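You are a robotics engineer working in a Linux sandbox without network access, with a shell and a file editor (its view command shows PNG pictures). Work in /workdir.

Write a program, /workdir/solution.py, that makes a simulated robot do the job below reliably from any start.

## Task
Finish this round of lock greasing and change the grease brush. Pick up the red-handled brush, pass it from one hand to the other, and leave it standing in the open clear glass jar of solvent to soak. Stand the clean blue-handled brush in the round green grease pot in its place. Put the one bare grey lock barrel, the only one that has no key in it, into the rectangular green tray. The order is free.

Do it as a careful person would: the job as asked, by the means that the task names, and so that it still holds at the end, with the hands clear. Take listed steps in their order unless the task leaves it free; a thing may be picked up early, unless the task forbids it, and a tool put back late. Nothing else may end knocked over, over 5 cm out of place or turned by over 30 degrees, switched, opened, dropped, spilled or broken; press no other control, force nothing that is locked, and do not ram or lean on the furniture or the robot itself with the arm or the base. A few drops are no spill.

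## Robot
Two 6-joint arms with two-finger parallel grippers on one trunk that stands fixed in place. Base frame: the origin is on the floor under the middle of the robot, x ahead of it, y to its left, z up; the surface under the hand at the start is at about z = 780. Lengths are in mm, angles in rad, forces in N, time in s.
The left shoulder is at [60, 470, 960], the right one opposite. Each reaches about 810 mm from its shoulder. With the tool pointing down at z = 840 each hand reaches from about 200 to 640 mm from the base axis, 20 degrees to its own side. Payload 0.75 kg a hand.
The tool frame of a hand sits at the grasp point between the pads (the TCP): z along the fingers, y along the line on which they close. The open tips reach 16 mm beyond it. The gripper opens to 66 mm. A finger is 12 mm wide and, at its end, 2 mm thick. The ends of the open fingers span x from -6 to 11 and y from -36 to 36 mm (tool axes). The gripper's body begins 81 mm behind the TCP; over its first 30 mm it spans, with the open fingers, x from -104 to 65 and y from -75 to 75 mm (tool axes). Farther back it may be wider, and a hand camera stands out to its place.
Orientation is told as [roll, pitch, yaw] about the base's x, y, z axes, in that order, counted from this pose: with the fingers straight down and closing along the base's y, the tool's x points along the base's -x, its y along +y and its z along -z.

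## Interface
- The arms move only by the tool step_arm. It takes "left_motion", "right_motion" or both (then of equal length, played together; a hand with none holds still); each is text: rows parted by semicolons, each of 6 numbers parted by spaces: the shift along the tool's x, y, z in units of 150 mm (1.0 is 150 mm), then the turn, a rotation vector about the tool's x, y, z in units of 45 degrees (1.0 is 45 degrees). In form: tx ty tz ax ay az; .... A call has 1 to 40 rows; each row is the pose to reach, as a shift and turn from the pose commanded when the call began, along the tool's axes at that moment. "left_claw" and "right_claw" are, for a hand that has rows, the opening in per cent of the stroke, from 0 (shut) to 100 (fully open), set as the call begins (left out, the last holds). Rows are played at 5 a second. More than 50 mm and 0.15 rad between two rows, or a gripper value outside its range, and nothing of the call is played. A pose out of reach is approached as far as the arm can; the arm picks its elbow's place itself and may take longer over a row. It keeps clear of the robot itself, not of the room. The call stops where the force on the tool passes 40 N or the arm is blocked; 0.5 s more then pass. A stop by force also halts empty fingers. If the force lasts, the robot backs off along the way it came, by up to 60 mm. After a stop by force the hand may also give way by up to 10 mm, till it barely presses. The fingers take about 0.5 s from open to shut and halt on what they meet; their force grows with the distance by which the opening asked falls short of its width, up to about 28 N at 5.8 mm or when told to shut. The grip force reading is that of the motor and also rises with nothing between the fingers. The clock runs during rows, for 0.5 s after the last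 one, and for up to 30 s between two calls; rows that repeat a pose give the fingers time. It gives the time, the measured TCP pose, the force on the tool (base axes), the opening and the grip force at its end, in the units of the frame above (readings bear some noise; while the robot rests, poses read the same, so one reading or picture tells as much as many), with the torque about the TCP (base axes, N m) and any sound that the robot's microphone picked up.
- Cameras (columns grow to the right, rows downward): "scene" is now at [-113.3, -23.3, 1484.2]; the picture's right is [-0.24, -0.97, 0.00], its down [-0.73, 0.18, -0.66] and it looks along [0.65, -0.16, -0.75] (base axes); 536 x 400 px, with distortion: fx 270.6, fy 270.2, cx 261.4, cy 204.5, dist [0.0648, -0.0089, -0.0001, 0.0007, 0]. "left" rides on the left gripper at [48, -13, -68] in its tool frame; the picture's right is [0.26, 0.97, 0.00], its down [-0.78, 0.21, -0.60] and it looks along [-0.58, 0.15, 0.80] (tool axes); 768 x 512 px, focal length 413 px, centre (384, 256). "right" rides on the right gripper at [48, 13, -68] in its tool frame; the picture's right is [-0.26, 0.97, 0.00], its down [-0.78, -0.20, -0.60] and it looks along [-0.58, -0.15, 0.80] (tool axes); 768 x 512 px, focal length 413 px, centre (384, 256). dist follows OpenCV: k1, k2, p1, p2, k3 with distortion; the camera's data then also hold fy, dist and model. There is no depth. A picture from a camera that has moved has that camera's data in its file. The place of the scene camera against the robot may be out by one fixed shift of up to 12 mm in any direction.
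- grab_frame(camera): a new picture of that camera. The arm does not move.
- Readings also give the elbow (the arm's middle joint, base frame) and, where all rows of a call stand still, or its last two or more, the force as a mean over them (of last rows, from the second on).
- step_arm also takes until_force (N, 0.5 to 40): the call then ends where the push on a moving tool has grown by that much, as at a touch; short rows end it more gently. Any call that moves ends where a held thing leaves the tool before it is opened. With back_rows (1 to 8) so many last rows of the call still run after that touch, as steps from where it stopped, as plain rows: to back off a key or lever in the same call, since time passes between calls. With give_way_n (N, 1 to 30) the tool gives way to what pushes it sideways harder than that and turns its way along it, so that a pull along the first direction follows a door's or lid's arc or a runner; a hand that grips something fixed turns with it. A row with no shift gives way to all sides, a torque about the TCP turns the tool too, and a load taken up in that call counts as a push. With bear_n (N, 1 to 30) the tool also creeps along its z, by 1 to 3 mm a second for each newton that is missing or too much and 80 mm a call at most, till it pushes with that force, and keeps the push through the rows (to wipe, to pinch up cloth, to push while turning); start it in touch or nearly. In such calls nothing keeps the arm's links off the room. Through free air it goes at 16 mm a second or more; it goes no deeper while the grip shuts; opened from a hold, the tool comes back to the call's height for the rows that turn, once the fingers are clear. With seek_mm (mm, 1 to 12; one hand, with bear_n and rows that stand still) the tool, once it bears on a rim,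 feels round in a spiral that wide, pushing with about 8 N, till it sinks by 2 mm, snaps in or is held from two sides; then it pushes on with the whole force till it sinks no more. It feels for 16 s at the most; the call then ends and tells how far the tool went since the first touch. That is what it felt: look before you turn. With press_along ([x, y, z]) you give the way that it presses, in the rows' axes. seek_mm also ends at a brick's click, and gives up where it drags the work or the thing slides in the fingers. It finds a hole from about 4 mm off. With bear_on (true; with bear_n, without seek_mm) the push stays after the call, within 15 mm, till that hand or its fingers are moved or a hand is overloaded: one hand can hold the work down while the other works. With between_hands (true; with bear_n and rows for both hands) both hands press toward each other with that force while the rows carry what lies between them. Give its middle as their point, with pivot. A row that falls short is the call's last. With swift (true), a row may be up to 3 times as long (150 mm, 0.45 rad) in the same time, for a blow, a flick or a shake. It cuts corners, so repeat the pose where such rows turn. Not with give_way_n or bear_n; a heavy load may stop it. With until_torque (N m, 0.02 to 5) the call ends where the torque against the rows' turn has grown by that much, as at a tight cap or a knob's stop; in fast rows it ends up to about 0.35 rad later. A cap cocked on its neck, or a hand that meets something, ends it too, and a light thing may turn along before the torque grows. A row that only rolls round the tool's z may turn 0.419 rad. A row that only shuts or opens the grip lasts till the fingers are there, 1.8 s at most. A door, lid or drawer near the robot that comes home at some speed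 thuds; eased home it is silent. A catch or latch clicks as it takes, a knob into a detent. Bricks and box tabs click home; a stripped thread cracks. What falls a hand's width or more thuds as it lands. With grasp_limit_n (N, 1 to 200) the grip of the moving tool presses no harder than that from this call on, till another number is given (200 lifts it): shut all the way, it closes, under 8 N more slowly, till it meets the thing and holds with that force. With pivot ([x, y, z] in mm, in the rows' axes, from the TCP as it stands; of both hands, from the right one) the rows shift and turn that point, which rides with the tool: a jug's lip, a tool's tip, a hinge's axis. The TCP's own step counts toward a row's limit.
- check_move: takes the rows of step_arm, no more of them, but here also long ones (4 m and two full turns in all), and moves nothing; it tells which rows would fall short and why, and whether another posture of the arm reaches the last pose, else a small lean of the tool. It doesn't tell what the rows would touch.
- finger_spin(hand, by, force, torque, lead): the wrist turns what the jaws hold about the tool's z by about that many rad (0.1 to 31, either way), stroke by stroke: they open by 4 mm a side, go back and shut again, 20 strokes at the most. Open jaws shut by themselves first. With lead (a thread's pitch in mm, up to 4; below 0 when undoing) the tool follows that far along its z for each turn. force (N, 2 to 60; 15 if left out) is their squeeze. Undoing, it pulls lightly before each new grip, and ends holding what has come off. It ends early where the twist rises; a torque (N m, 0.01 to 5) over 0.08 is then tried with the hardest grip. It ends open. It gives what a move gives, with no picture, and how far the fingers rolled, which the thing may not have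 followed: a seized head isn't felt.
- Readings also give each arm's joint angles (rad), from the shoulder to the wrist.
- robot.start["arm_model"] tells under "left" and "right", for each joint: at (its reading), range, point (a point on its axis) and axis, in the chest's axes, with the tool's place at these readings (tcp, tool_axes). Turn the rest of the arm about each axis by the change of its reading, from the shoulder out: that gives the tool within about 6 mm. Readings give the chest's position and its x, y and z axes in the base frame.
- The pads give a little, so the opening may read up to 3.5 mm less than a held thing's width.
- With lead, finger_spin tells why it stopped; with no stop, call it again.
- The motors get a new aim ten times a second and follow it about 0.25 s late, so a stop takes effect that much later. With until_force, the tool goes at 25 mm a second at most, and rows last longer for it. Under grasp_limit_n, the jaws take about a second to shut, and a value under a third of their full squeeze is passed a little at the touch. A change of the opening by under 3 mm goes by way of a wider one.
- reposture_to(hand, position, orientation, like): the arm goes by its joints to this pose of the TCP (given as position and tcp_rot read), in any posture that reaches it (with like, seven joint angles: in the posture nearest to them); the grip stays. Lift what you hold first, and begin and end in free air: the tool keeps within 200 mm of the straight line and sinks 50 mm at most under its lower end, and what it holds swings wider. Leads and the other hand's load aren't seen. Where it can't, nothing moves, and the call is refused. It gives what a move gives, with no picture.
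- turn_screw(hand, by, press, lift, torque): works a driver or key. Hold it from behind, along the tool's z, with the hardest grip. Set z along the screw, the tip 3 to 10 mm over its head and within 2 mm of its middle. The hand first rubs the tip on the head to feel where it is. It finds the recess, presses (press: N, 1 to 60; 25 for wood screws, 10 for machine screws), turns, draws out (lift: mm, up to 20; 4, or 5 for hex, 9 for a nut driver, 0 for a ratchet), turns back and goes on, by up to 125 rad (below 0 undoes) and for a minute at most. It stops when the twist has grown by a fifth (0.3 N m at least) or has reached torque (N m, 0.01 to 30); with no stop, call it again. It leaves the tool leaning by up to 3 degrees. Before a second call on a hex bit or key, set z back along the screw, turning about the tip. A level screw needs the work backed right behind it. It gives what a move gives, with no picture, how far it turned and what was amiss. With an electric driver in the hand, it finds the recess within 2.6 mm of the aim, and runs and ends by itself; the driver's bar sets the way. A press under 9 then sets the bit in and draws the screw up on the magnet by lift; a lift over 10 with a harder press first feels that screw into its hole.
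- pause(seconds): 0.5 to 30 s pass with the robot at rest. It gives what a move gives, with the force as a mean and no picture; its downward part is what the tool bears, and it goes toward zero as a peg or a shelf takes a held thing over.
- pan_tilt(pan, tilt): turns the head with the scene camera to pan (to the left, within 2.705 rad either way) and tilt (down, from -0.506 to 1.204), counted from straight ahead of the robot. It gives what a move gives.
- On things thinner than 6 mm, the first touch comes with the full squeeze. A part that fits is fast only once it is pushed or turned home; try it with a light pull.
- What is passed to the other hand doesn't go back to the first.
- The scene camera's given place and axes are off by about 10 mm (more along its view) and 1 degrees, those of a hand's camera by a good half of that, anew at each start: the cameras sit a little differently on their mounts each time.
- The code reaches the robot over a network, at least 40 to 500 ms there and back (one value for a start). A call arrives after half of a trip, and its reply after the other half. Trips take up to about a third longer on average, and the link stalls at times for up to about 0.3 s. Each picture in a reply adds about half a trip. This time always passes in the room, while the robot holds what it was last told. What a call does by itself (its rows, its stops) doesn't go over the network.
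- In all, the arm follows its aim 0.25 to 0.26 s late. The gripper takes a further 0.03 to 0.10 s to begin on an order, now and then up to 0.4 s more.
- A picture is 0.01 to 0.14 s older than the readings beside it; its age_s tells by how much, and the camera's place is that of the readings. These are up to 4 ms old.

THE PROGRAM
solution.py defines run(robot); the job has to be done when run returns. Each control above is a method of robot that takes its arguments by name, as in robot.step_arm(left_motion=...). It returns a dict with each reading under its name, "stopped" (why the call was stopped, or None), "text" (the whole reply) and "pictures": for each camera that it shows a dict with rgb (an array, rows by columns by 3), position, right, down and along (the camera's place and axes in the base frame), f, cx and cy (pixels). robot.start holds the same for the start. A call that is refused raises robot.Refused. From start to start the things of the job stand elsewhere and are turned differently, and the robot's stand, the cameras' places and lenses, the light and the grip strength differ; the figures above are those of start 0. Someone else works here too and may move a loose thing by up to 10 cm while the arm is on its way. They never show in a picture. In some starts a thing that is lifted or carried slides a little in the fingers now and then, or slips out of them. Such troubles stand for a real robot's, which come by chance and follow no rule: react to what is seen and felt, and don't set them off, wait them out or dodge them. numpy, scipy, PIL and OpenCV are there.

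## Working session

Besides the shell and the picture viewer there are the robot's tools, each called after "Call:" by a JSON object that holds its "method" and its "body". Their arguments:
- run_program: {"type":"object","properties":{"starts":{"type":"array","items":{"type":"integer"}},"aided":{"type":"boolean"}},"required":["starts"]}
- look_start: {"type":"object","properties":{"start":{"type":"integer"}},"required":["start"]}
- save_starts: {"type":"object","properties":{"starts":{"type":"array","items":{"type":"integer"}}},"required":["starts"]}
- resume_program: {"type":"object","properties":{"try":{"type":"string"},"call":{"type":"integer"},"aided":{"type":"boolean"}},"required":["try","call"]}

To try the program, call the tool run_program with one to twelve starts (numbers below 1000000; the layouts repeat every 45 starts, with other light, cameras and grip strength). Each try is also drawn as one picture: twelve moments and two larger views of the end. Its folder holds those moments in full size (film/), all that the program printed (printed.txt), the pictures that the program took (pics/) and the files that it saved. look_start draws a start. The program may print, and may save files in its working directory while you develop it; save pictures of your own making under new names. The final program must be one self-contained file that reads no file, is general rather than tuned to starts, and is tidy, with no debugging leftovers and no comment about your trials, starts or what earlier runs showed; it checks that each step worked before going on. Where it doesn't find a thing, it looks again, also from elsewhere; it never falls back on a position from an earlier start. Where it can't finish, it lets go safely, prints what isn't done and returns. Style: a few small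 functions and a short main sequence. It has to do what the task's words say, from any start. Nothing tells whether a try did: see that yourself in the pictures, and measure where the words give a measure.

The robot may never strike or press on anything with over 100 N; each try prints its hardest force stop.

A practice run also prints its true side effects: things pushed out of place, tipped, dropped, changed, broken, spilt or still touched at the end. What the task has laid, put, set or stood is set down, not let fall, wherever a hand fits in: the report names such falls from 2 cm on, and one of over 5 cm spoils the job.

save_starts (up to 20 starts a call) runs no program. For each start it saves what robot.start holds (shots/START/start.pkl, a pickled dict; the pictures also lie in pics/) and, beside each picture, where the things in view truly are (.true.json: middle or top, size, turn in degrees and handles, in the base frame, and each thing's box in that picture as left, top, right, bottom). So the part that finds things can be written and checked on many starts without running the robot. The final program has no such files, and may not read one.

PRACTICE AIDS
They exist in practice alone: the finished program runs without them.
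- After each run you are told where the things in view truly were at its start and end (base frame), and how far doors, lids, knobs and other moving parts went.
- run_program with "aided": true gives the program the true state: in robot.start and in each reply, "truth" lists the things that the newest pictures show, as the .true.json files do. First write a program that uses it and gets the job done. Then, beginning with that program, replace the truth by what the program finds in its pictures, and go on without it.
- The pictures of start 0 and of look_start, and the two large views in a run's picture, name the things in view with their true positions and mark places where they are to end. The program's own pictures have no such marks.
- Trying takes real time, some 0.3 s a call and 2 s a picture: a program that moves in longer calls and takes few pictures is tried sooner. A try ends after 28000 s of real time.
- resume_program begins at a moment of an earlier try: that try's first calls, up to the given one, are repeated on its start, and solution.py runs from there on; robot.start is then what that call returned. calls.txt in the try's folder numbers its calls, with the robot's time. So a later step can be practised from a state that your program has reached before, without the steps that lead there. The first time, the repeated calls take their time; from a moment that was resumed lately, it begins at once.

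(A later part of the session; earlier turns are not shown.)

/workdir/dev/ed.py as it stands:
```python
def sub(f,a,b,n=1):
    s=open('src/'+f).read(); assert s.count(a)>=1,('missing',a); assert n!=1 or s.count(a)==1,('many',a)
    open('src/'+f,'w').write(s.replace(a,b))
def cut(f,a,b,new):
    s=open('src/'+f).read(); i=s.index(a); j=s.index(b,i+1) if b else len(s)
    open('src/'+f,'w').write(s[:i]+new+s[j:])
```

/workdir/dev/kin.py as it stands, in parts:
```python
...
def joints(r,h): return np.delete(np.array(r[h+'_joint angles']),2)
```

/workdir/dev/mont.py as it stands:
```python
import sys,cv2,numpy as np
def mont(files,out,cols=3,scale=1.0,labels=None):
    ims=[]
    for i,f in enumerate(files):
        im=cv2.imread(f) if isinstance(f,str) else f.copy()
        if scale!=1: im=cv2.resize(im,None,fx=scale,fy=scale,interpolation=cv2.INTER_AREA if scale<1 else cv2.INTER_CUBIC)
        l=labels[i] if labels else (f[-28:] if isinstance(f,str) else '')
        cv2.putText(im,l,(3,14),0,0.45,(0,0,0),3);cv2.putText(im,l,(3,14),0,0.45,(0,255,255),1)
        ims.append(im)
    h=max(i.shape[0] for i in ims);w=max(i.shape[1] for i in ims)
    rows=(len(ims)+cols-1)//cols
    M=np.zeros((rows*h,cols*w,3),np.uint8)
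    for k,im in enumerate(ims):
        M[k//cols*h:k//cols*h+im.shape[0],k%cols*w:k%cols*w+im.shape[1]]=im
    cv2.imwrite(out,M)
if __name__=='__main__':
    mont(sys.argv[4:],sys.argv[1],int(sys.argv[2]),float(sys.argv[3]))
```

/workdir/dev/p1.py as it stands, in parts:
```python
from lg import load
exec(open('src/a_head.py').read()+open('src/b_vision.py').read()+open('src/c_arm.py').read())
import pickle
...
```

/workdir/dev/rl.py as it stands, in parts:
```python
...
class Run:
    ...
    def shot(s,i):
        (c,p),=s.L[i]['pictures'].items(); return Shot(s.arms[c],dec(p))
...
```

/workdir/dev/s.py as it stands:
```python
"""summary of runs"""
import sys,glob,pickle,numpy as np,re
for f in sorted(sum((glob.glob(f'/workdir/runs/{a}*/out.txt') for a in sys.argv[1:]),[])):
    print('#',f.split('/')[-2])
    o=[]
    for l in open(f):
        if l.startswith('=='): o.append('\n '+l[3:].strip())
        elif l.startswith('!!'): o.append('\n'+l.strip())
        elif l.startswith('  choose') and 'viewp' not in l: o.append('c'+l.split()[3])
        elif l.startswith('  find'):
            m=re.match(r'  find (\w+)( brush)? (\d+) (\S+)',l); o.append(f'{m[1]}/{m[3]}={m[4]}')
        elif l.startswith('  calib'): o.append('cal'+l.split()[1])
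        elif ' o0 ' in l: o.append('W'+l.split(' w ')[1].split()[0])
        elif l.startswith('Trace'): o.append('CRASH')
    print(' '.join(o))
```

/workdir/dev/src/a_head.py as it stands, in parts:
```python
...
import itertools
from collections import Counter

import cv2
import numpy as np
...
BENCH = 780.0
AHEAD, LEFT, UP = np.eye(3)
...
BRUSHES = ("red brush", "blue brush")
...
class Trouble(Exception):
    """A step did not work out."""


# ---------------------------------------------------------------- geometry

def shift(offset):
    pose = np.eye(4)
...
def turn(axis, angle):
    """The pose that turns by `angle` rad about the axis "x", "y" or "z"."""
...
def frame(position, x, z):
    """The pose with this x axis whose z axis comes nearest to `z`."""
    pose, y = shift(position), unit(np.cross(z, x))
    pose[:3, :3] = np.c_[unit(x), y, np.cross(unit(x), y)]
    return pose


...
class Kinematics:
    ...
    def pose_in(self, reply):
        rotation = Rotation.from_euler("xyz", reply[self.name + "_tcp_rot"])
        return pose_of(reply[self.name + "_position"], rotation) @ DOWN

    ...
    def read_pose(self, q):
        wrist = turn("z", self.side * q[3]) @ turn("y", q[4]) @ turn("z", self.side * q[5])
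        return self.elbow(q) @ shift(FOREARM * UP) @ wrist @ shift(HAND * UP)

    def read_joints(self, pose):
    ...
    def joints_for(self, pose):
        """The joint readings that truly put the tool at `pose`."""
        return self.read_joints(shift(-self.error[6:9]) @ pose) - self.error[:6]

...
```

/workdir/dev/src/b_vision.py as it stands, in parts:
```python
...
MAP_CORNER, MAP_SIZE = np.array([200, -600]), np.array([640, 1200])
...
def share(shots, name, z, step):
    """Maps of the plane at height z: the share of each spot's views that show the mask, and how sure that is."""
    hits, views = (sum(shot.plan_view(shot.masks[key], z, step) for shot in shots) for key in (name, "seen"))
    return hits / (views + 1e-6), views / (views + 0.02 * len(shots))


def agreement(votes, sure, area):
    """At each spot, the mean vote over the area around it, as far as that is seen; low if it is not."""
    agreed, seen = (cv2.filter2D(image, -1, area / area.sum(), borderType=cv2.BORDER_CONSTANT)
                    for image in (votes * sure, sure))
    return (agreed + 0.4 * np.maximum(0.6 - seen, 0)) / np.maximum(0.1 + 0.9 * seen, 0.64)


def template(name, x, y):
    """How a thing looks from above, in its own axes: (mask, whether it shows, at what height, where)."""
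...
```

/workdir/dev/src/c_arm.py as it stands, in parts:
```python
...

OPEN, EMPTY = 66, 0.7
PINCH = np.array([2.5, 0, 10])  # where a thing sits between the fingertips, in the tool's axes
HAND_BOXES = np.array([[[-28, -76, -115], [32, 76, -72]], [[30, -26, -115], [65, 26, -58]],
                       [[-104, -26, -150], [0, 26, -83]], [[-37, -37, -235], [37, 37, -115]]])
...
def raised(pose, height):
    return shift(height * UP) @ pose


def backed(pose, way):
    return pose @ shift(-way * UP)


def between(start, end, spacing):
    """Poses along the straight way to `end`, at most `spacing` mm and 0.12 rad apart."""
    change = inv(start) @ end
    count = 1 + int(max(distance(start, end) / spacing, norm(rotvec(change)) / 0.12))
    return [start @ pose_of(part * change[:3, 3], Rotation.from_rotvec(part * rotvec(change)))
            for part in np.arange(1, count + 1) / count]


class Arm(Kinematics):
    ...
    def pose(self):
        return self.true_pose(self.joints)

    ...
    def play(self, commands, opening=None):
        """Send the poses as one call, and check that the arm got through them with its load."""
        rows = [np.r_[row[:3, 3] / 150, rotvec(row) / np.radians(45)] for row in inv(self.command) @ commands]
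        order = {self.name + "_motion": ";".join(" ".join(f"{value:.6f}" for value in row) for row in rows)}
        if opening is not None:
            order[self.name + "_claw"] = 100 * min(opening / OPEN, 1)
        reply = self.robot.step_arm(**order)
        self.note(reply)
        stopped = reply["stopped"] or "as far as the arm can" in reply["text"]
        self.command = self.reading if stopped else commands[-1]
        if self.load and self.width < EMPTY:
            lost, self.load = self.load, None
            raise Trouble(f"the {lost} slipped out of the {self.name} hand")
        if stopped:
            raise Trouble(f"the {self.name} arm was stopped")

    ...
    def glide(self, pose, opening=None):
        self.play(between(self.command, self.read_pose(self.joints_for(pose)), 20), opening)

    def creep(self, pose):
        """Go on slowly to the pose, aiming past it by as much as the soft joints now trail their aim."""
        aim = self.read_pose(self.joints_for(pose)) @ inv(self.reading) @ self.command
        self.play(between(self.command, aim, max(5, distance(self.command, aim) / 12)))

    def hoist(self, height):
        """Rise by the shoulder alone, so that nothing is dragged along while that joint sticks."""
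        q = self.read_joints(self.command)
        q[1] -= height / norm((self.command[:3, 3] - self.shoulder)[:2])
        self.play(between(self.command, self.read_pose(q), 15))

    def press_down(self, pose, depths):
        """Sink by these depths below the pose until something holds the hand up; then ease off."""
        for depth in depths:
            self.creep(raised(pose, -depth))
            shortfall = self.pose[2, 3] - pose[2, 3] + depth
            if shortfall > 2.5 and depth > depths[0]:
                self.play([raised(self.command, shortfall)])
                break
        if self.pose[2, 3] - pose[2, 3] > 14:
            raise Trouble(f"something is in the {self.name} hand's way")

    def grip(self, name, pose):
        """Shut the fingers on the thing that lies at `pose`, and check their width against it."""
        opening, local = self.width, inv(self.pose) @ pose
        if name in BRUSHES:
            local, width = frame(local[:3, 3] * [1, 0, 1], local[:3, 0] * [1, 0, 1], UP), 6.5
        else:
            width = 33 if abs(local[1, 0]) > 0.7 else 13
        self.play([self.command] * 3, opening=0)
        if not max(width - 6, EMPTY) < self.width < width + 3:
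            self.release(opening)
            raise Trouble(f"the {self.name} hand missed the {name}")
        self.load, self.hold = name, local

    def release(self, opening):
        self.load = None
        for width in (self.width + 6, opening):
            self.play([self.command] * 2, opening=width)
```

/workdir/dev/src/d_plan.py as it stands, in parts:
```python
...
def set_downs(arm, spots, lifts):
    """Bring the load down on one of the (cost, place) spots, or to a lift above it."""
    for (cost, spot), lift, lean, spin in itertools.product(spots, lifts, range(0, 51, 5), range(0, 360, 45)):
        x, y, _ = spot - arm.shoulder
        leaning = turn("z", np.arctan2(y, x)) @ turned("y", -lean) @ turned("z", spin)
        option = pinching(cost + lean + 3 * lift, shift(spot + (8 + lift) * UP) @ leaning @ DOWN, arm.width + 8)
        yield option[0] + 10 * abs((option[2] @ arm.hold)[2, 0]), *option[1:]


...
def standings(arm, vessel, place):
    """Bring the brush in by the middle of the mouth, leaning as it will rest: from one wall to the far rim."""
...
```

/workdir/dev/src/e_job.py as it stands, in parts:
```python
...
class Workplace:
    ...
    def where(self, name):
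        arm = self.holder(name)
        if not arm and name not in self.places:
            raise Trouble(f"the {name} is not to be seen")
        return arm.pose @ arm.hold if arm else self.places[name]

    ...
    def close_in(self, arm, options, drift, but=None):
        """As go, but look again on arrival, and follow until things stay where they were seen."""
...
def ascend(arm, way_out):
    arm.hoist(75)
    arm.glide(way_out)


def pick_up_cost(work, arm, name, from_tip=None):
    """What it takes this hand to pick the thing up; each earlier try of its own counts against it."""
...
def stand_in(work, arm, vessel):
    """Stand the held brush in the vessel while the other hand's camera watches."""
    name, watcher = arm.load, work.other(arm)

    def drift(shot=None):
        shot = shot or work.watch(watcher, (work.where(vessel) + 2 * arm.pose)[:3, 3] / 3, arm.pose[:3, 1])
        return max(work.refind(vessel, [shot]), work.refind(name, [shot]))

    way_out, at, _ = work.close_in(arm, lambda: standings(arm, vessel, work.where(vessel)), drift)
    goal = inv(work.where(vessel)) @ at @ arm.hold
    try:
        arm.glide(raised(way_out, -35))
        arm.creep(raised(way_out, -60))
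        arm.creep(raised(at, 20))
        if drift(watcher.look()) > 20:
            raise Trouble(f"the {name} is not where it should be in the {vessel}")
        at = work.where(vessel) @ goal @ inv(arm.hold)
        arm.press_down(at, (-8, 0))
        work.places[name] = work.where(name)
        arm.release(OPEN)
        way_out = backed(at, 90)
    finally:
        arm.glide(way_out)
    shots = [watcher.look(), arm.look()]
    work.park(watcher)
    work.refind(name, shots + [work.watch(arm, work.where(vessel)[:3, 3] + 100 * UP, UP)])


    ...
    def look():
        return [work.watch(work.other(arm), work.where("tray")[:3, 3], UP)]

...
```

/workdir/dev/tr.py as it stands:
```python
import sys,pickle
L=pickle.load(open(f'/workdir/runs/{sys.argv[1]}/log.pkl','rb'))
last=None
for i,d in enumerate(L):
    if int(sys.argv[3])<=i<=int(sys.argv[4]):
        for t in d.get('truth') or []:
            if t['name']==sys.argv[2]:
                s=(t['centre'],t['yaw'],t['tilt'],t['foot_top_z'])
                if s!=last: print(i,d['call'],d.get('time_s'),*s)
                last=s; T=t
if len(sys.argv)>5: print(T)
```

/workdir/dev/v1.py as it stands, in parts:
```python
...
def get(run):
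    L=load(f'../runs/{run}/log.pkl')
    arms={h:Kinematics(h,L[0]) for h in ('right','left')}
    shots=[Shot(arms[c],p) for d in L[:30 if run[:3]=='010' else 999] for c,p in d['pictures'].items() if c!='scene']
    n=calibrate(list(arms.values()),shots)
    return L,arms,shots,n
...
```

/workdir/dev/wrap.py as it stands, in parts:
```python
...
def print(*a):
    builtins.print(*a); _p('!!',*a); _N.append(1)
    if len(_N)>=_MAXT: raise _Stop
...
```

```bash
cd /workdir/dev; python3 - <<'E'
from ed import *
sub('a_head.py','from collections import Counter\n','from collections import Counter\nfrom contextlib import suppress\n')
sub('a_head.py','''    """A step did not work out."""
''','''    """A step did not work out."""


class Stopped(Trouble):
    """A move ended early."""
''')
sub('c_arm.py','raise Trouble(f"the {self.name} arm was stopped")','raise Stopped(f"the {self.name} arm was stopped")')
cut('c_arm.py','    def creep(self',None,'''    def creep(self, pose):
        """Go slowly to the pose, in steps that each aim past their goal by as much as the soft joints trail.

        The shoulder sticks the most, so each step first takes up its play in the way that it is to turn.
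        """
        for step in between(self.pose, pose, 14):
            aim, change = self.read_joints(self.command), self.joints_for(step) - self.joints
            sag = norm((backed(step, 150)[:3, 3] - self.shoulder)[:2]) * SHOULDER_SAG
            aim[1] = min(aim[1], self.joints[1] - sag) if change[1] < 0 else max(aim[1], self.joints[1] + 0.005)
            start = self.read_pose(aim)
            self.play(between(self.command, start, 40) + between(start, self.read_pose(aim + change), 6))

    def press_down(self, pose, depths):
        """Sink by these depths below the pose until something holds the hand up; then ease off."""
        with suppress(Stopped):
            for depth in depths:
                self.creep(raised(pose, -depth))
                shortfall = self.pose[2, 3] - pose[2, 3] + depth
                if shortfall > 2 and depth > depths[0]:
                    self.play([raised(self.command, shortfall)])
                    break
        if self.pose[2, 3] - pose[2, 3] > 14:
            raise Trouble(f"something is in the {self.name} hand's way")

    def set_fingers(self, opening):
        """A stop by force halts the fingers too; they are then told once more."""
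        try:
            self.play([self.command] * 3, opening)
        except Stopped:
            self.play([self.command] * 3, opening)

    def grip(self, name, pose):
        """Shut the fingers on the thing that lies at `pose`; open them again unless their width fits it."""
        opening, local = self.width, inv(self.pose) @ pose
        if name in BRUSHES:
            local, width = frame(local[:3, 3] * [1, 0, 1], local[:3, 0] * [1, 0, 1], UP), 6.5
        else:
            width = 33 if abs(local[1, 0]) > 0.7 else 13
        with suppress(Stopped):
            self.set_fingers(0)
        if not max(width - 6, EMPTY) < self.width < width + 3:
            self.release(opening)
            raise Trouble(f"the {self.name} hand missed the {name}")
        self.load, self.hold = name, local

    def release(self, opening):
        self.set_fingers(self.width + 6)
        self.load = None
        if opening > self.width + 3:
            self.set_fingers(opening)


''')
sub('c_arm.py','OPEN, EMPTY = 66, 0.7\n','OPEN, EMPTY = 66, 0.7\nSHOULDER_SAG = 6e-5  # rad by which a rising shoulder trails its aim, for each mm of reach\n')
sub('e_job.py','    arm.hoist(75)\n','    with suppress(Stopped):\n        arm.creep(raised(arm.pose, 41))\n')
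sub('e_job.py','    arm.glide(way_out)\n\n\ndef pick_up_cost','    arm.glide(raised(way_out, 15))\n\n\ndef pick_up_cost')
cut('e_job.py','    way_out, at, _ = work.close_in(arm, lambda: standings','    shots = [watcher.look(), arm.look()]','''    near, at, _ = work.close_in(arm, lambda: standings(arm, vessel, work.where(vessel)), drift)
    goal = inv(work.where(vessel)) @ at @ arm.hold
    try:
        arm.glide(raised(near, -30))
        arm.creep(raised(near, -58))
        arm.creep(raised(at, 20))
        if drift(watcher.look()) > 20:
            raise Trouble(f"the {name} is not where it should be in the {vessel}")
        at = work.where(vessel) @ goal @ inv(arm.hold)
        arm.press_down(at, (-8, 0))
        work.places[name] = work.where(name)
        arm.release(OPEN)
    finally:
        arm.creep(near if arm.load else backed(arm.pose, 40))
    arm.glide(backed(at, 90))
''')
sub('d_plan.py','arm.width + 8)','arm.width + 6)')
E
./build.sh; cat > s.sh <<'E'
cd /workdir/dev; python3 s.py $* | grep -v "^ *$" | cut -c1-170 | awk '/^#/{printf "\n"} {printf "%s;", $0}' | sed 's/pick_up/PU/g;s/hand_over/HO/g;s/stand_in/SI/g;s/put_in_tray/PT/g;s/ brush//g;s/right/R/g;s/left/L/g;s/[a-z]*\/[0-9]*=0//g;s/\(c-\?[0-9]*\)\.[0-9]/\1/g'; echo
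grep -l "heard" $(for a in $*; do ls /workdir/runs/$a*/out.txt; done)
E
chmod +x s.sh
```

```text
1022 sol.py
```

Call:
{"method": "run_program", "body": {"starts": [10,11,12,14,15,17,18,19], "aided": true}}

```text
start 10: the program ran to its end; ended at 346 s after 177 calls; force stops 0; side effects: none; picture: runs/018_start10/film.png
truly, at the start (base frame, mm): grease brush middle [310.0, -213.0, 784.0], turned 88.0 degrees; wash jar middle [428.0, 89.0, 821.0], turned 38.0 degrees; clean brush middle [412.0, -237.0, 784.0], turned 91.0 degrees; grease pot middle [517.0, -339.0, 814.0], turned -88.0 degrees; lock barrel middle [566.0, -136.0, 786.0], turned 112.0 degrees; parts tray middle [602.0, -25.0, 797.0], turned 177.0 degrees; sample key middle [610.0, 240.0, 855.0], turned 90.0 degrees; test lock middle [610.0, 246.0, 832.0], turned to 0.0 degrees (shut 0.0, open 90.0)
truly, at the end (base frame, mm): grease brush middle [471.0, 87.0, 891.0], turned -180.0 degrees; wash jar middle [428.0, 89.0, 821.0], turned 38.0 degrees; clean brush middle [578.0, -332.0, 870.0], turned -171.0 degrees; grease pot middle [517.0, -339.0, 814.0], turned -88.0 degrees; lock barrel middle [597.0, -30.0, 790.0], turned 175.0 degrees; parts tray middle [602.0, -29.0, 797.0], turned 177.0 degrees; zero key middle [554.0, -514.0, 830.0], slid to -0.0 (shut 0.0, open 6.0); count key middle [554.0, -543.0, 830.0], slid to -0.0 (shut 0.0, open 6.0)
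truly, parts that move: test lock turns from 0 (shut) to 90 (open) degrees: 0 at the start, 0 to 0 on the way, 0 at the end; grease pump slides from 0 (shut) to 22 (open) mm: -0 at the start, -0 to -0 on the way, -0 at the end; spare key turns from -30 (shut) to 150 (open) degrees: -0 at the start, -0 to -0 on the way, -0 at the end; zero key slides from 0 (shut) to 6 (open) mm: -0 at the start, -0 to -0 on the way, -0 at the end; count key slides from 0 (shut) to 6 (open) mm: -0 at the start, -0 to -0 on the way, -0 at the end

start 11: the program ran to its end; ended at 404 s after 177 calls; force stops 0; side effects: none; picture: runs/018_start11/film.png
truly, at the start (base frame, mm): grease brush middle [299.0, -250.0, 784.0], turned 93.0 degrees; wash jar middle [560.0, 92.0, 821.0], turned 121.0 degrees; clean brush middle [427.0, -182.0, 784.0], turned -66.0 degrees; grease pot middle [572.0, -362.0, 814.0], turned 15.0 degrees; lock barrel middle [566.0, -186.0, 786.0], turned 112.0 degrees; parts tray middle [643.0, -59.0, 797.0], turned 75.0 degrees; sample key middle [610.0, 190.0, 855.0], turned 90.0 degrees; test lock middle [610.0, 196.0, 832.0], turned to 0.0 degrees (shut 0.0, open 90.0)
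truly, at the end (base frame, mm): grease brush middle [604.0, 95.0, 890.0], turned -175.0 degrees; wash jar middle [560.0, 92.0, 821.0], turned 121.0 degrees; clean brush middle [626.0, -361.0, 874.0], turned -173.0 degrees; grease pot middle [562.0, -368.0, 814.0], turned 17.0 degrees; lock barrel middle [650.0, -57.0, 790.0], turned 87.0 degrees; parts tray middle [642.0, -61.0, 797.0], turned 75.0 degrees; grease pump middle [657.0, 500.0, 976.0], slid to -0.0 (shut 0.0, open 22.0); zero key middle [554.0, -564.0, 830.0], slid to -0.0 (shut 0.0, open 6.0)
truly, parts that move: test lock turns from 0 (shut) to 90 (open) degrees: 0 at the start, 0 to 0 on the way, 0 at the end; grease pump slides from 0 (shut) to 22 (open) mm: -0 at the start, -0 to -0 on the way, -0 at the end; spare key turns from -30 (shut) to 150 (open) degrees: -0 at the start, -0 to -0 on the way, -0 at the end; zero key slides from 0 (shut) to 6 (open) mm: -0 at the start, -0 to -0 on the way, -0 at the end; count key slides from 0 (shut) to 6 (open) mm: -0 at the start, -0 to -0 on the way, -0 at the end

start 12: the program ran to its end; ended at 350 s after 181 calls; force stops 1, the hardest at 40 N; side effects: none; picture: runs/018_start12/film.png
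truly, at the start (base frame, mm): grease brush middle [331.0, -92.0, 784.0], turned 92.0 degrees; wash jar middle [419.0, 229.0, 821.0], turned 94.0 degrees; clean brush middle [456.0, -98.0, 784.0], turned -95.0 degrees; grease pot middle [556.0, -150.0, 814.0], turned -80.0 degrees; lock barrel middle [566.0, -36.0, 786.0], turned 112.0 degrees; parts tray middle [652.0, 140.0, 797.0], turned -77.0 degrees; count key middle [554.0, -443.0, 830.0], slid to -0.0 (shut 0.0, open 6.0)
truly, at the end (base frame, mm): grease brush middle [463.0, 230.0, 890.0], turned -180.0 degrees; wash jar middle [419.0, 229.0, 821.0], turned 94.0 degrees; clean brush middle [617.0, -158.0, 872.0], turned 180.0 degrees; grease pot middle [556.0, -150.0, 814.0], turned -81.0 degrees; parts tray middle [654.0, 140.0, 797.0], turned -77.0 degrees; zero key middle [554.0, -414.0, 830.0], slid to -0.0 (shut 0.0, open 6.0); count key middle [554.0, -443.0, 830.0], slid to -0.0 (shut 0.0, open 6.0); desk lamp middle [415.0, -701.0, 1008.0], turned 145.0 degrees
truly, parts that move: count key slides from 0 (shut) to 6 (open) mm: -0 at the start, -0 to -0 on the way, -0 at the end; test lock turns from 0 (shut) to 90 (open) degrees: 0 at the start, 0 to 0 on the way, 0 at the end; spare key turns from -30 (shut) to 150 (open) degrees: -0 at the start, -0 to -0 on the way, -0 at the end; zero key slides from 0 (shut) to 6 (open) mm: -0 at the start, -0 to -0 on the way, -0 at the end

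start 14: the program ran to its end; ended at 405 s after 176 calls; force stops 0; side effects: none; picture: runs/018_start14/film.png
truly, at the start (base frame, mm): grease brush middle [363.0, -188.0, 784.0], turned -104.0 degrees; wash jar middle [414.0, 260.0, 821.0], turned 44.0 degrees; clean brush middle [440.0, -109.0, 784.0], turned 90.0 degrees; grease pot middle [526.0, -206.0, 814.0], turned 101.0 degrees; lock barrel middle [566.0, -36.0, 786.0], turned 112.0 degrees; parts tray middle [645.0, 87.0, 797.0], turned 6.0 degrees; zero key middle [554.0, -414.0, 830.0], slid to -0.0 (shut 0.0, open 6.0); count key middle [554.0, -443.0, 830.0], slid to -0.0 (shut 0.0, open 6.0); sample key middle [610.0, 340.0, 855.0], turned 90.0 degrees; test lock middle [610.0, 346.0, 832.0], turned to 0.0 degrees (shut 0.0, open 90.0); lock set middle [695.0, -186.0, 789.0], turned 150.0 degrees; lock set middle [647.0, -402.0, 786.0], turned -95.0 degrees
truly, at the end (base frame, mm): grease brush middle [457.0, 259.0, 891.0], turned -180.0 degrees; wash jar middle [414.0, 260.0, 821.0], turned 44.0 degrees; clean brush middle [587.0, -197.0, 871.0], turned -169.0 degrees; grease pot middle [526.0, -206.0, 814.0], turned 101.0 degrees; lock barrel middle [640.0, 95.0, 790.0], turned 108.0 degrees; parts tray middle [646.0, 87.0, 797.0], turned 6.0 degrees; zero key middle [554.0, -414.0, 830.0], slid to -0.0 (shut 0.0, open 6.0); count key middle [554.0, -443.0, 830.0], slid to -0.0 (shut 0.0, open 6.0); desk lamp middle [415.0, -701.0, 1008.0], turned 145.0 degrees; sample key middle [610.0, 340.0, 855.0], turned 90.0 degrees
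truly, parts that move: zero key slides from 0 (shut) to 6 (open) mm: -0 at the start, -0 to -0 on the way, -0 at the end; count key slides from 0 (shut) to 6 (open) mm: -0 at the start, -0 to -0 on the way, -0 at the end; test lock turns from 0 (shut) to 90 (open) degrees: 0 at the start, 0 to 0 on the way, 0 at the end; spare key turns from -30 (shut) to 150 (open) degrees: -0 at the start, -0 to -0 on the way, -0 at the end; grease pump slides from 0 (shut) to 22 (open) mm: -0 at the start, -0 to -0 on the way, -0 at the end

start 15: the program ran to its end; ended at 437 s after 210 calls; force stops 1, the hardest at 40 N; side effects: none; picture: runs/018_start15/film.png
truly, at the start (base frame, mm): grease brush middle [321.0, -119.0, 784.0], turned 90.0 degrees; wash jar middle [454.0, 98.0, 821.0], turned -33.0 degrees; clean brush middle [415.0, -187.0, 784.0], turned 91.0 degrees; grease pot middle [527.0, -297.0, 814.0], turned 134.0 degrees; lock barrel middle [566.0, -136.0, 786.0], turned 112.0 degrees; parts tray middle [631.0, 71.0, 797.0], turned -88.0 degrees; sample key middle [610.0, 240.0, 855.0], turned 90.0 degrees; test lock middle [610.0, 246.0, 832.0], turned to 0.0 degrees (shut 0.0, open 90.0)
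truly, at the end (base frame, mm): grease brush middle [498.0, 99.0, 890.0], turned -179.0 degrees; wash jar middle [454.0, 98.0, 821.0], turned -33.0 degrees; clean brush middle [588.0, -304.0, 871.0], turned 180.0 degrees; grease pot middle [527.0, -297.0, 814.0], turned 134.0 degrees; lock barrel middle [651.0, 99.0, 790.0], turned 106.0 degrees; parts tray middle [628.0, 69.0, 797.0], turned -89.0 degrees; zero key middle [554.0, -514.0, 830.0], slid to -0.0 (shut 0.0, open 6.0); count key middle [554.0, -543.0, 830.0], slid to -0.0 (shut 0.0, open 6.0)
truly, parts that move: test lock turns from 0 (shut) to 90 (open) degrees: 0 at the start, 0 to 0 on the way, 0 at the end; spare key turns from -30 (shut) to 150 (open) degrees: -0 at the start, -0 to -0 on the way, -0 at the end; grease pump slides from 0 (shut) to 22 (open) mm: -0 at the start, -0 to -0 on the way, -0 at the end; zero key slides from 0 (shut) to 6 (open) mm: -0 at the start, -0 to -0 on the way, -0 at the end; count key slides from 0 (shut) to 6 (open) mm: -0 at the start, -0 to -0 on the way, -0 at the end

start 17: the program ran to its end; ended at 325 s after 175 calls; force stops 0; side effects: none; picture: runs/018_start17/film.png
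truly, at the start (base frame, mm): grease brush middle [304.0, -193.0, 784.0], turned -86.0 degrees; wash jar middle [527.0, 135.0, 821.0], turned 12.0 degrees; clean brush middle [424.0, -256.0, 784.0], turned 77.0 degrees; grease pot middle [548.0, -227.0, 814.0], turned -75.0 degrees; lock barrel middle [566.0, -136.0, 786.0], turned 112.0 degrees; parts tray middle [578.0, -53.0, 797.0], turned 1.0 degrees; sample key middle [610.0, 240.0, 855.0], turned 90.0 degrees; test lock middle [610.0, 246.0, 832.0], turned to 0.0 degrees (shut 0.0, open 90.0)
truly, at the end (base frame, mm): grease brush middle [569.0, 122.0, 892.0], turned 167.0 degrees; wash jar middle [527.0, 135.0, 821.0], turned 12.0 degrees; clean brush middle [610.0, -230.0, 870.0], turned -180.0 degrees; grease pot middle [548.0, -227.0, 814.0], turned -75.0 degrees; lock barrel middle [565.0, -61.0, 790.0], turned 176.0 degrees; parts tray middle [577.0, -57.0, 797.0], turned 0.0 degrees; zero key middle [554.0, -514.0, 830.0], slid to -0.0 (shut 0.0, open 6.0); count key middle [554.0, -543.0, 830.0], slid to -0.0 (shut 0.0, open 6.0)
truly, parts that move: test lock turns from 0 (shut) to 90 (open) degrees: 0 at the start, 0 to 0 on the way, 0 at the end; spare key turns from -30 (shut) to 150 (open) degrees: -0 at the start, -0 to -0 on the way, -0 at the end; grease pump slides from 0 (shut) to 22 (open) mm: -0 at the start, -0 to -0 on the way, -0 at the end; zero key slides from 0 (shut) to 6 (open) mm: -0 at the start, -0 to -0 on the way, -0 at the end; count key slides from 0 (shut) to 6 (open) mm: -0 at the start, -0 to -0 on the way, -0 at the end

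start 18: the program ran to its end; ended at 367 s after 175 calls; force stops 0; side effects: none; picture: runs/018_start18/film.png
truly, at the start (base frame, mm): grease brush middle [272.0, -209.0, 784.0], turned -91.0 degrees; wash jar middle [504.0, 138.0, 821.0], turned 173.0 degrees; clean brush middle [336.0, -128.0, 784.0], turned -80.0 degrees; grease pot middle [572.0, -315.0, 814.0], turned 179.0 degrees; lock barrel middle [566.0, -136.0, 786.0], turned 112.0 degrees; parts tray middle [662.0, -126.0, 797.0], turned 70.0 degrees; sample key middle [610.0, 240.0, 855.0], turned 90.0 degrees; test lock middle [610.0, 246.0, 832.0], turned to 0.0 degrees (shut 0.0, open 90.0)
truly, at the end (base frame, mm): grease brush middle [547.0, 134.0, 891.0], turned 179.0 degrees; wash jar middle [504.0, 138.0, 821.0], turned 173.0 degrees; clean brush middle [634.0, -313.0, 871.0], turned -171.0 degrees; grease pot middle [572.0, -315.0, 814.0], turned 179.0 degrees; lock barrel middle [660.0, -140.0, 790.0], turned 75.0 degrees; parts tray middle [661.0, -127.0, 797.0], turned 70.0 degrees; zero key middle [554.0, -514.0, 830.0], slid to -0.0 (shut 0.0, open 6.0); count key middle [554.0, -543.0, 830.0], slid to -0.0 (shut 0.0, open 6.0)
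truly, parts that move: test lock turns from 0 (shut) to 90 (open) degrees: 0 at the start, 0 to 0 on the way, 0 at the end; zero key slides from 0 (shut) to 6 (open) mm: -0 at the start, -0 to -0 on the way, -0 at the end; count key slides from 0 (shut) to 6 (open) mm: -0 at the start, -0 to -0 on the way, -0 at the end; spare key turns from -30 (shut) to 150 (open) degrees: -0 at the start, -0 to -0 on the way, -0 at the end; grease pump slides from 0 (shut) to 22 (open) mm: -0 at the start, -0 to -0 on the way, -0 at the end

start 19: the program ran to its end; ended at 327 s after 172 calls; force stops 0; side effects: none; picture: runs/018_start19/film.png
truly, at the start (base frame, mm): grease brush middle [335.0, -68.0, 784.0], turned -83.0 degrees; wash jar middle [422.0, 42.0, 821.0], turned 16.0 degrees; clean brush middle [457.0, -209.0, 784.0], turned 95.0 degrees; grease pot middle [550.0, -320.0, 814.0], turned -68.0 degrees; lock barrel middle [566.0, -136.0, 786.0], turned 112.0 degrees; parts tray middle [638.0, -31.0, 797.0], turned 10.0 degrees; sample key middle [610.0, 240.0, 855.0], turned 90.0 degrees; zero key middle [554.0, -514.0, 830.0], slid to -0.0 (shut 0.0, open 6.0); test lock middle [610.0, 246.0, 832.0], turned to 0.0 degrees (shut 0.0, open 90.0)
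truly, at the end (base frame, mm): grease brush middle [464.0, 30.0, 891.0], turned 168.0 degrees; wash jar middle [422.0, 42.0, 821.0], turned 16.0 degrees; clean brush middle [611.0, -310.0, 871.0], turned -165.0 degrees; grease pot middle [550.0, -320.0, 814.0], turned -68.0 degrees; lock barrel middle [645.0, -47.0, 790.0], turned 86.0 degrees; parts tray middle [636.0, -32.0, 797.0], turned 11.0 degrees; zero key middle [554.0, -514.0, 830.0], slid to -0.0 (shut 0.0, open 6.0); count key middle [554.0, -543.0, 830.0], slid to -0.0 (shut 0.0, open 6.0); grease pump middle [657.0, 550.0, 976.0], slid to -0.0 (shut 0.0, open 22.0)
truly, parts that move: zero key slides from 0 (shut) to 6 (open) mm: -0 at the start, -0 to -0 on the way, -0 at the end; test lock turns from 0 (shut) to 90 (open) degrees: 0 at the start, 0 to 0 on the way, 0 at the end; grease pump slides from 0 (shut) to 22 (open) mm: -0 at the start, -0 to -0 on the way, -0 at the end; spare key turns from -30 (shut) to 150 (open) degrees: -0 at the start, -0 to -0 on the way, -0 at the end; count key slides from 0 (shut) to 6 (open) mm: -0 at the start, -0 to -0 on the way, -0 at the end
```

```bash
cd /workdir/dev; ./s.sh 018 | cut -c1-330; for s in 12 15; do grep -B4 -A3 'stopped in' ../runs/018_start$s/out.txt | sed "s/\['stops so far[^]]*\]//;s/(the readings.*one//" | cut -c1-200; done; sed -n '/== stand_in right pot/,$p' ../runs/018_start11/out.txt | grep -v "PIC\| l t" | cut -c1-190 | sed -n 6,24p; python3 tr.py 018_start12 'lock barrel' 30 200 | tail -1
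```

```text
# 018_start10;cal1361 .87 .86 .88 .95 .93 .7 cinf c34 ; PU R barrel c34 .89 c30 W12.5 ; PT R c85 .9 c79 .92 .92 c108 c10 ; PU R red 110 c10 .8 c4 W6.6 ; HO R c12 c1 c-1 W3.0 ; SI L jar c-13 .86 c-20 .7 .71 cinf c9 ; PU R blue 155 c9 .69 c4 W5.6 ; SI R pot c-19 .95 c-28 .96 .79;
# 018_start11;cal1383 .88 .87 .86 .91 .93 .73 cinf c18 ; PU R barrel c18 .77 c11 W12.2 ; PT R c91 .93 c97 .9 .9 cinf c11 ; PU R red 110 c11 .79 c5 W6.2 ; HO R c12 c1 c-1 W3.7 ; SI L jar c-20 .77 c-23 .73 .86 cinf c8 ; PU R blue 155 c8 .68 c3 W5.5 ; SI R pot c-26 .89 c-28 .84 .73;
# 018_start12;cal1109 .92 .9 .83 .94 .93 .84 c106 c96 ; PU L barrel c106 .9 c87 W12.4 ; PT L c57 .9 c61 .97 .94 c23 c11 ; PU R red 110 c11 .8 c5 W6.3 ; HO R c12 c1 c-2 W2.4 ; SI L jar c-19 .81 c-27 .71 .8 cinf c13 ; PU R blue 155 c13 .71 c9 W5.4 ; SI R pot c-22 .97 c-24 .76 .79;
# 018_start14;cal1297 .93 .89 .82 .93 .92 .8 c91 c52 ; PU L barrel c91 .9 c84 W12.9 ; PT L c60 .88 c69 .98 .92 cinf c6 ; PU R red 110 c6 .8 c4 W6.6 ; HO R c8 c1 c-2 W2.9 ; SI L jar c-20 .69 c-27 .62 .71 c52 c13 ; PU R blue 155 c13 .67 c7 W5.4 ; SI R pot c-16 .95 c-21 .91 .78;
# 018_start15;cal1380 .9 .89 .91 .92 .94 .84 cinf c32 ; PU R barrel c32 .94 c29 W32.2 ; lay_on_bench R c161 c25 c23 ; PU L barrel c25 .91 c10 W12.7 ; PT L c85 .92 c84 .91 .93 c30 c11 ; PU R red 110 c11 .78 c4 W6.4 ; HO R c11 c4 c-0 W2.6 ; SI L jar c-10 .79 c-19 .7 .63 cinf c8 ; PU R blue 155 c8 .65 c3 W5.4 ; SI R pot c-18 .93 c-
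# 018_start17;cal1360 .88 .85 .89 .96 .96 .72 cinf c54 ; PU R barrel c54 .93 c47 W12.6 ; PT R c45 .92 c46 .99 .92 cinf c8 ; PU R red 110 c8 .78 c4 W6.4 ; HO R c8 c1 c-1 W3.0 ; SI L jar c-19 .81 c-21 .77 .82 cinf c10 ; PU R blue 155 c10 .66 c4 W5.6 ; SI R pot c-17 .97 c-27 .93 .75;
# 018_start18;cal1418 .69 .87 .93 .86 .91 .85 cinf c41 ; PU R barrel c41 .95 c37 W12.1 ; PT R c66 .95 c61 .98 .79 cinf c8 ; PU R red 110 c8 .78 c5 W6.3 ; HO R c8 c1 c-2 W2.9 ; SI L jar c-19 .93 c-22 .8 .84 c48 c6 ; PU R blue 155 c6 .67 c3 W5.3 ; SI R pot c-25 .94 c-28 .91 .72;
# 018_start19;cal1281 .9 .8 .92 .88 .94 .82 cinf c34 ; PU R barrel c34 .96 c31 W12.6 ; PT R c129 .88 c127 .94 .88 c34 c7 ; PU R red 110 c7 .77 c3 W6.4 ; HO R c7 c1 c-0 W2.6 ; SI L jar c-10 .67 c-13 .7 .82 cinf c8 ; PU R blue 155 c8 .63 c3 W5.2 ; SI R pot c-20 .92 c-28 .89 .72;
37 l t94.3 n4 o36 [563.9 -28.8 834.1] low36.3 lag [ 0.1 -1.5  1.4] 0.3 F [-27.  24.   1.] w 35.9    
38 l t95.3 n2  [564.8 -29.6 818. ] low20.2 lag [ 1.  -2.2  7.3] 0.4 F [ 4. -4.  5.] w 35.9    
39 l t96.7 n3  [561.6 -27.7 802.8] low5.2 lag [-0.7 -2.   6.1] 0.5 F [-1. -0.  4.] w 35.9    
40 l t97.7 n2  [561.9 -26.7 798.2] low0.5 lag [-2.4 -1.3  6.7] 0.3 F [-25.  21.   8.] w 36.2    
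41 l t99.1 n3  [566.  -29.4 798.3] low0.6 lag [0. 0. 0.] 0.0 F [-3.  2. -2.] w 36.2 stopped in row 3 (left hand): the force on the tool passed its limit at 40 N    
42 l t100.6 n3 o0 [565.8 -29.6 798.4] low2.8 lag [-0.2 -0.2  0.1] 0.0 F [-9.  8.  0.] w 12.4    
43 l t102.0 n4  [567.5 -29.9 818.8] low23.2 lag [ -2.2   2.9 -20. ] 1.4 F [ 28. -26.  -6.] w 12.4    ([569.0, -36.0, 807.0], 165.0, 87, [799.0, 816.0])
44 l t103.2 n3  [566.1 -29.3 828.9] low33.3 lag [ -2.9   3.9 -26.1] 2.1 F [ 0.  1. -9.] w 12.4    ([567.0, -35.0, 817.0], 168.0, 87, [809.0, 826.0])
87 l t185.2 n3  [646.6 100.4 804.9] low5.9 lag [ 3.9 -3.2 14.8] 1.5 F [ 5. -4.  8.] w 12.3    ([649.0, 100.0, 796.0], 146.0, 68, [781.0, 811.0])
88 l t186.2 n1  [646.1 100.3 804.2] low5.2 lag [ 3.3 -3.3  6.7] 1.4 F [ 24. -15.   3.] w 12.3    ([649.0, 100.0, 795.0], 149.0, 70, [781.0, 810.0])
89 l t188.1 n3 o18 [647.4 101.  805.4] low5.3 lag [ 4.6 -2.6  7.9] 1.7 F [11. -6. -0.] w 18.1    ([651.0, 99.0, 790.0], 106.0, 88, [783.0, 798.0])
90 l t189.6 n4  [643.7 102.4 813.6] low13.5 lag [ -3.9   2.1 -27.2] 2.1 F [ 33. -21.  -6.] w 18.2    
91 l t191.6 n5  [646.3 100.9 835.2] low35.1 lag [0. 0. 0.] 0.0 F [-27.  19.  -1.] w 18.2 stopped in row 5 (left hand): the force on the tool passed its limit at 40 N    
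92 l t193.1 n4  [610.5 140.  873.6] low73.5 lag [ -2.6  -2.8 -19.4] 1.1 F [ 26. -17.  -2.] w 18.2    
93 l t198.6 n24 o66 [ 285.   380.8 1095.6] low297.3 lag [ 1.5  0.2 -4.3] 1.2 F [12. -6.  7.] w 66.1    
94 l t199.9 n3 o66 [ 248.4  396.2 1097.2] low299.6 lag [-0.2 -0.2 -3.8] 1.2 F [11. -5.  8.] w 66.1    
  hold [165.2   0.   18.3] x[10.   0.   0.5] z[-0.5 -0.  10. ]
  choose right standings -28.9 [ 648.9 -355.9  908.3] x[-7.2 -1.5 -6.7] z[ 4.8  5.9 -6.5] 66 0.0s
151 r t355.6 n4  [ 679.6 -352.3 1017.4] low220.4 lag [ 0.1 -1.8 -1.9] 0.5 F [-26.   0.  -6.] w 5.5    ([668.0, -352.0, 988.0], -170.0, 53, [892.0, 1084.0])
152 r t356.9 n2  [ 680.2 -350.8  993.9] low196.8 lag [ 0.8 -0.3  4.5] 0.3 F [ 5. -2.  6.] w 5.5    ([669.0, -351.0, 964.0], -170.0, 53, [867.0, 1061.0])
153 r t358.4 n3  [ 679.5 -350.6  980.4] low183.4 lag [ 0.3 -0.1  4.4] 0.6 F [ 5. -0.  6.] w 5.5    ([668.0, -350.0, 951.0], -170.0, 53, [854.0, 1048.0])
154 r t360.0 n3  [ 679.8 -351.2  972.8] low175.7 lag [ 0.5 -0.8  5. ] 0.4 F [ 6. -1.  6.] w 5.5    ([668.0, -351.0, 943.0], -169.0, 52, [847.0, 1040.0])
155 r t361.6 n3  [ 679.3 -351.4  960.2] low163.1 lag [ 0.5 -1.7  5.2] 0.4 F [ 7. -1.  6.] w 5.5    ([668.0, -351.0, 930.0], -170.0, 52, [834.0, 1027.0])
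156 r t363.2 n3  [ 672.1 -351.   948.8] low151.7 lag [  0.7  -0.1 -20.5] 2.3 F [26.  0. -1.] w 5.5    ([660.0, -351.0, 919.0], -169.0, 52, [823.0, 1015.0])
157 r t364.7 n3  [ 663.1 -351.6  945. ] low147.9 lag [ -0.3   2.1 -19.3] 2.0 F [24.  0. -1.] w 5.5    ([652.0, -352.0, 915.0], -169.0, 53, [818.0, 1012.0])
158 r t366.2 n3  [ 657.3 -355.1  936.1] low139.0 lag [  0.3   1.8 -19.2] 1.9 F [24.  0. -2.] w 5.5    ([646.0, -355.0, 906.0], -170.0, 53, [810.0, 1003.0])
159 r t367.8 n3  [ 649.4 -354.7  930.4] low133.4 lag [  0.6   3.  -16.8] 1.9 F [23.  0. -2.] w 5.5    ([638.0, -355.0, 901.0], -170.0, 53, [804.0, 998.0])
  find pot 1 0.84 (array([ 563., -368.,  780.]), 0, 0) true ([565.0, -364.0, 814.0], 14.0, 0, [780.0, 848.0]) 0.0s
  hold [163.4  -0.   13.5] x[10.   0.   0.3] z[-0.3 -0.  10. ]
161 r t370.7 n3  [ 645.9 -356.6  923.1] low126.1 lag [  0.5   2.7 -15.6] 2.3 F [22.  1. -3.] w 5.5    ([634.0, -356.0, 893.0], -170.0, 53, [796.0, 990.0])
162 r t372.3 n3  [ 642.3 -359.1  913.3] low116.3 lag [  0.3   1.7 -15.6] 2.0 F [20. -1. -4.] w 5.5    ([631.0, -359.0, 883.0], -170.0, 54, [785.0, 982.0])
163 r t373.9 n3  [ 642.3 -358.   906.6] low109.6 lag [2.2 1.8 8.9] 1.2 F [ 2. -0.  8.] w 5.5    ([630.0, -357.0, 878.0], -170.0, 51, [783.0, 972.0])
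164 r t375.7 n3 o12 [ 641.2 -358.8  902.8] low104.8 lag [1.2 0.9 5.3] 0.4 F [ 3. -1.  4.] w 11.0    ([626.0, -361.0, 874.0], -173.0, 60, [781.0, 967.0])
165 r t377.9 n3 o66 [ 641.2 -358.8  902.6] low94.9 lag [1.1 0.9 5.1] 0.4 F [-1.  0. -1.] w 66.0    
166 r t379.6 n4  [ 635.5 -365.4  908.6] low100.9 lag [  0.1   2.3 -17. ] 1.8 F [20.  1. -4.] w 66.0    
59 step_arm 127.6 [665.0, 179.0, 790.0] 113.0 88 [783.0, 798.0]
```

```bash
cd /workdir/dev; cat > h2.py <<'E'
from rl import *
rows=[]
for f in sorted(glob.glob('/workdir/runs/01[78]_*')):
    R=Run(f.split('/')[-1])
    for d in R.L[1:]:
        if d['call']=='step_arm':
            for h,a in R.arms.items():
                if h+'_motion' in d['kw']:
                    q=a.read_joints(a.pose_in(d)); rows.append((q[2],norm(d[h+'_ft_force'])))
                    if d['stopped']: print(f[-11:],'stop q3',round(q[2],2))
D=np.array(rows)
for lo in np.arange(0.5,1.0,0.04):
    k=(D[:,0]>=lo)&(D[:,0]<lo+0.04)
    if k.any(): print(f'{lo:.2f} reach {2*303*np.cos((lo-0.196)/2):.0f}',k.sum(),np.percentile(D[k,1],[50,90,100]))
E
python3 h2.py; grep -h "choose .* set_downs" ../runs/01[78]_*/out.txt | awk '$4>100 && $4<150' | cut -c1-110
```

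```text
/017_start9 stop q3 0.82
018_start12 stop q3 0.63
018_start15 stop q3 0.62
0.50 reach 599 1 [26.3 26.3 26.3]
0.54 reach 597 4 [21.4 35.2 36.3]
0.58 reach 595 19 [10.3 34.4 36.3]
0.62 reach 592 64 [13.6 33.  39.4]
0.66 reach 590 64 [17.  31.4 38.3]
0.70 reach 587 52 [12.2 31.8 37.4]
0.74 reach 584 59 [12.8 28.9 36.1]
0.78 reach 580 66 [19.6 32.8 37.3]
0.82 reach 577 54 [24.5 29.5 33.1]
0.86 reach 573 143 [19.2 29.2 35.9]
0.90 reach 569 70 [18.7 28.7 32.3]
0.94 reach 565 34 [24.8 27.9 30.3]
0.98 reach 560 34 [22.9 27.  32.9]
  choose left set_downs 134.4 [658.2  94.8 814.2] x[5.3 8.5 0. ] z[ 4.9 -3.  -8.2] 20.3 3.9s
  choose left set_downs 124.4 [658.9 102.2 808.2] x[8.6 3.  4.1] z[ 4.9 -3.  -8.2] 20.2 3.6s
  choose right set_downs 111.3 [612.6 -26.7 810.3] x[-6.  -4.8 -6.4] z[ 5.   4.  -7.7] 40.4 3.1s
  choose right set_downs 102.0 [611.2 -28.2 805.6] x[-6.4 -5.1 -5.7] z[ 4.5  3.6 -8.2] 40.4 2.9s
  choose right set_downs 112.5 [ 662.7 -100.8  809.2] x[-5.3  8.5  0. ] z[ 4.9  3.  -8.2] 20.4 4.0s
  choose right set_downs 103.2 [ 661.6 -108.   809.2] x[-5.2  8.5  0. ] z[ 4.9  3.  -8.2] 20.4 4.1s
  choose left set_downs 111.4 [655.3 113.8 805.5] x[-1.6  9.2 -3.5] z[ 4.3 -2.6 -8.7] 20.2 3.5s
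  choose left set_downs 109.9 [655.3 113.8 805.5] x[-1.6  9.2 -3.5] z[ 4.3 -2.6 -8.7] 20.1 3.6s
  choose right set_downs 129.2 [638.9 -43.9 812.5] x[0.1 8.9 4.5] z[ 5.2  3.8 -7.7] 18.6 3.9s
  choose right set_downs 127.1 [642.8 -49.8 812.5] x[0.2 8.9 4.5] z[ 5.2  3.8 -7.7] 18.6 2.7s
```

```bash
cd /workdir/dev; cat > v3.py <<'E'
from rl import *
def barrel_map(shots):
    step=2;y, x = np.mgrid[-45:46, -45:46] * step
    maps = [np.array(share(shots, mask, BENCH + height, step)) for mask, _, height, _ in template('barrel', x, y)]
    out=[]
    for yaw in np.radians(np.arange(0, 180, 5)):
        layers = template('barrel', x * np.cos(yaw) + y * np.sin(yaw), y * np.cos(yaw) - x * np.sin(yaw))
        out.append([agreement(votes if shows else 1 - votes, sure, area) for (votes, sure), (_, shows, _, area) in zip(maps, layers)])
    return np.array(out)
for f in sorted(sum((glob.glob(f'/workdir/runs/{a}*') for a in sys.argv[1:]),[])):
    R=Run(f.split('/')[-1]); n0=next(i for i,d in enumerate(R.L) if d.get('places'))
    shots=[R.shot(i) for i in R.pics if i<n0]
    A=barrel_map(shots); P=A.prod(1); S=P.max(0); o=f.split('/')[-1]
    for k in range(3):
        _,s,_,(u,v)=cv2.minMaxLoc(S); o+=f' | {s:.2f} {MAP_CORNER+2*np.array([u,v])} {(A[P[:,v,u].argmax(),:,v,u]*100).astype(int) if k<2 else ""}'; cv2.circle(S,(u,v),25,0,-1)
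    print(o,flush=True)
E
python3 v3.py 016 018 > /tmp/a.txt & python3 v3.py 015 017; wait; cat /tmp/a.txt
```

```text
015_start0 | 0.82 [ 564 -136] [88 95 97 99] | 0.64 [ 660 -488] [88 74 98 97] | 0.56 [546 492] 
015_start1 | 0.82 [570 -38] [90 95 95 99] | 0.61 [600 466] [88 73 97 97] | 0.56 [744 280] 
015_start2 | 0.84 [568 -90] [90 96 97 99] | 0.53 [742 230] [70 78 99 98] | 0.51 [ 662 -480] 
017_start11 | 0.70 [ 562 -188] [84 94 90 95] | 0.49 [690 434] [95 54 97 96] | 0.47 [ 672 -322] 
017_start13 | 0.86 [574 -38] [92 95 97 99] | 0.57 [748 280] [79 72 99 98] | 0.56 [ 668 -394] 
017_start16 | 0.84 [ 572 -132] [91 95 96 99] | 0.66 [ 666 -486] [93 74 97 97] | 0.53 [ 598 -484] 
017_start3 | 0.85 [ 566 -142] [94 95 94 99] | 0.69 [ 660 -498] [93 76 98 98] | 0.53 [654 464] 
017_start4 | 0.80 [564 -90] [87 96 96 99] | 0.53 [ 660 -486] [76 74 97 96] | 0.52 [738 228] 
017_start6 | 0.79 [ 618 -194] [89 93 94 99] | 0.55 [746 426] [92 63 97 95] | 0.53 [606 428] 
017_start7 | 0.84 [576 -40] [91 94 96 99] | 0.55 [608 550] [80 73 95 97] | 0.54 [754 278] 
017_start9 | 0.82 [ 562 -190] [91 94 95 99] | 0.54 [554 570] [78 71 97 97] | 0.52 [692 430] 
016_start0 | 0.79 [ 566 -136] [86 94 97 99] | 0.65 [ 660 -488] [88 75 98 97] | 0.51 [646 474] 
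016_start23 | 0.83 [ 566 -186] [94 94 93 99] | 0.59 [548 574] [82 73 98 97] | 0.55 [ 664 -542] 
016_start3 | 0.85 [ 566 -142] [94 95 94 99] | 0.68 [ 658 -496] [92 75 97 98] | 0.53 [654 466] 
016_start38 | 0.82 [564  62] [85 96 99 99] | 0.63 [ 656 -292] [80 79 99 99] | 0.59 [730 380] 
016_start5 | 0.87 [620 120] [91 96 99 99] | 0.63 [ 718 -232] [87 72 99 99] | 0.60 [ 716 -366] 
016_start7 | 0.84 [576 -40] [92 94 96 99] | 0.54 [754 278] [75 73 99 97] | 0.54 [606 548] 
018_start10 | 0.82 [ 570 -132] [89 95 95 99] | 0.53 [684 498] [77 71 97 97] | 0.52 [280 186] 
018_start11 | 0.72 [ 562 -188] [86 93 92 95] | 0.48 [690 438] [88 56 98 97] | 0.48 [544 552] 
018_start12 | 0.84 [570 -36] [92 94 96 99] | 0.65 [ 664 -388] [89 76 97 96] | 0.58 [ 668 -480] 
018_start14 | 0.80 [564 -34] [86 95 96 99] | 0.66 [ 662 -420] [72 95 97 97] | 0.57 [ 548 -484] 
018_start15 | 0.82 [ 568 -138] [90 95 95 99] | 0.57 [ 664 -492] [81 73 97 97] | 0.49 [ 676 -268] 
018_start17 | 0.72 [ 564 -138] [79 93 96 99] | 0.58 [ 660 -490] [72 83 98 98] | 0.48 [736 180] 
018_start18 | 0.86 [ 564 -138] [93 95 96 99] | 0.62 [ 660 -492] [85 75 97 98] | 0.49 [652 472] 
018_start19 | 0.82 [ 572 -134] [89 94 96 98] | 0.68 [ 670 -484] [91 77 97 98] | 0.51 [742 186] 
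```

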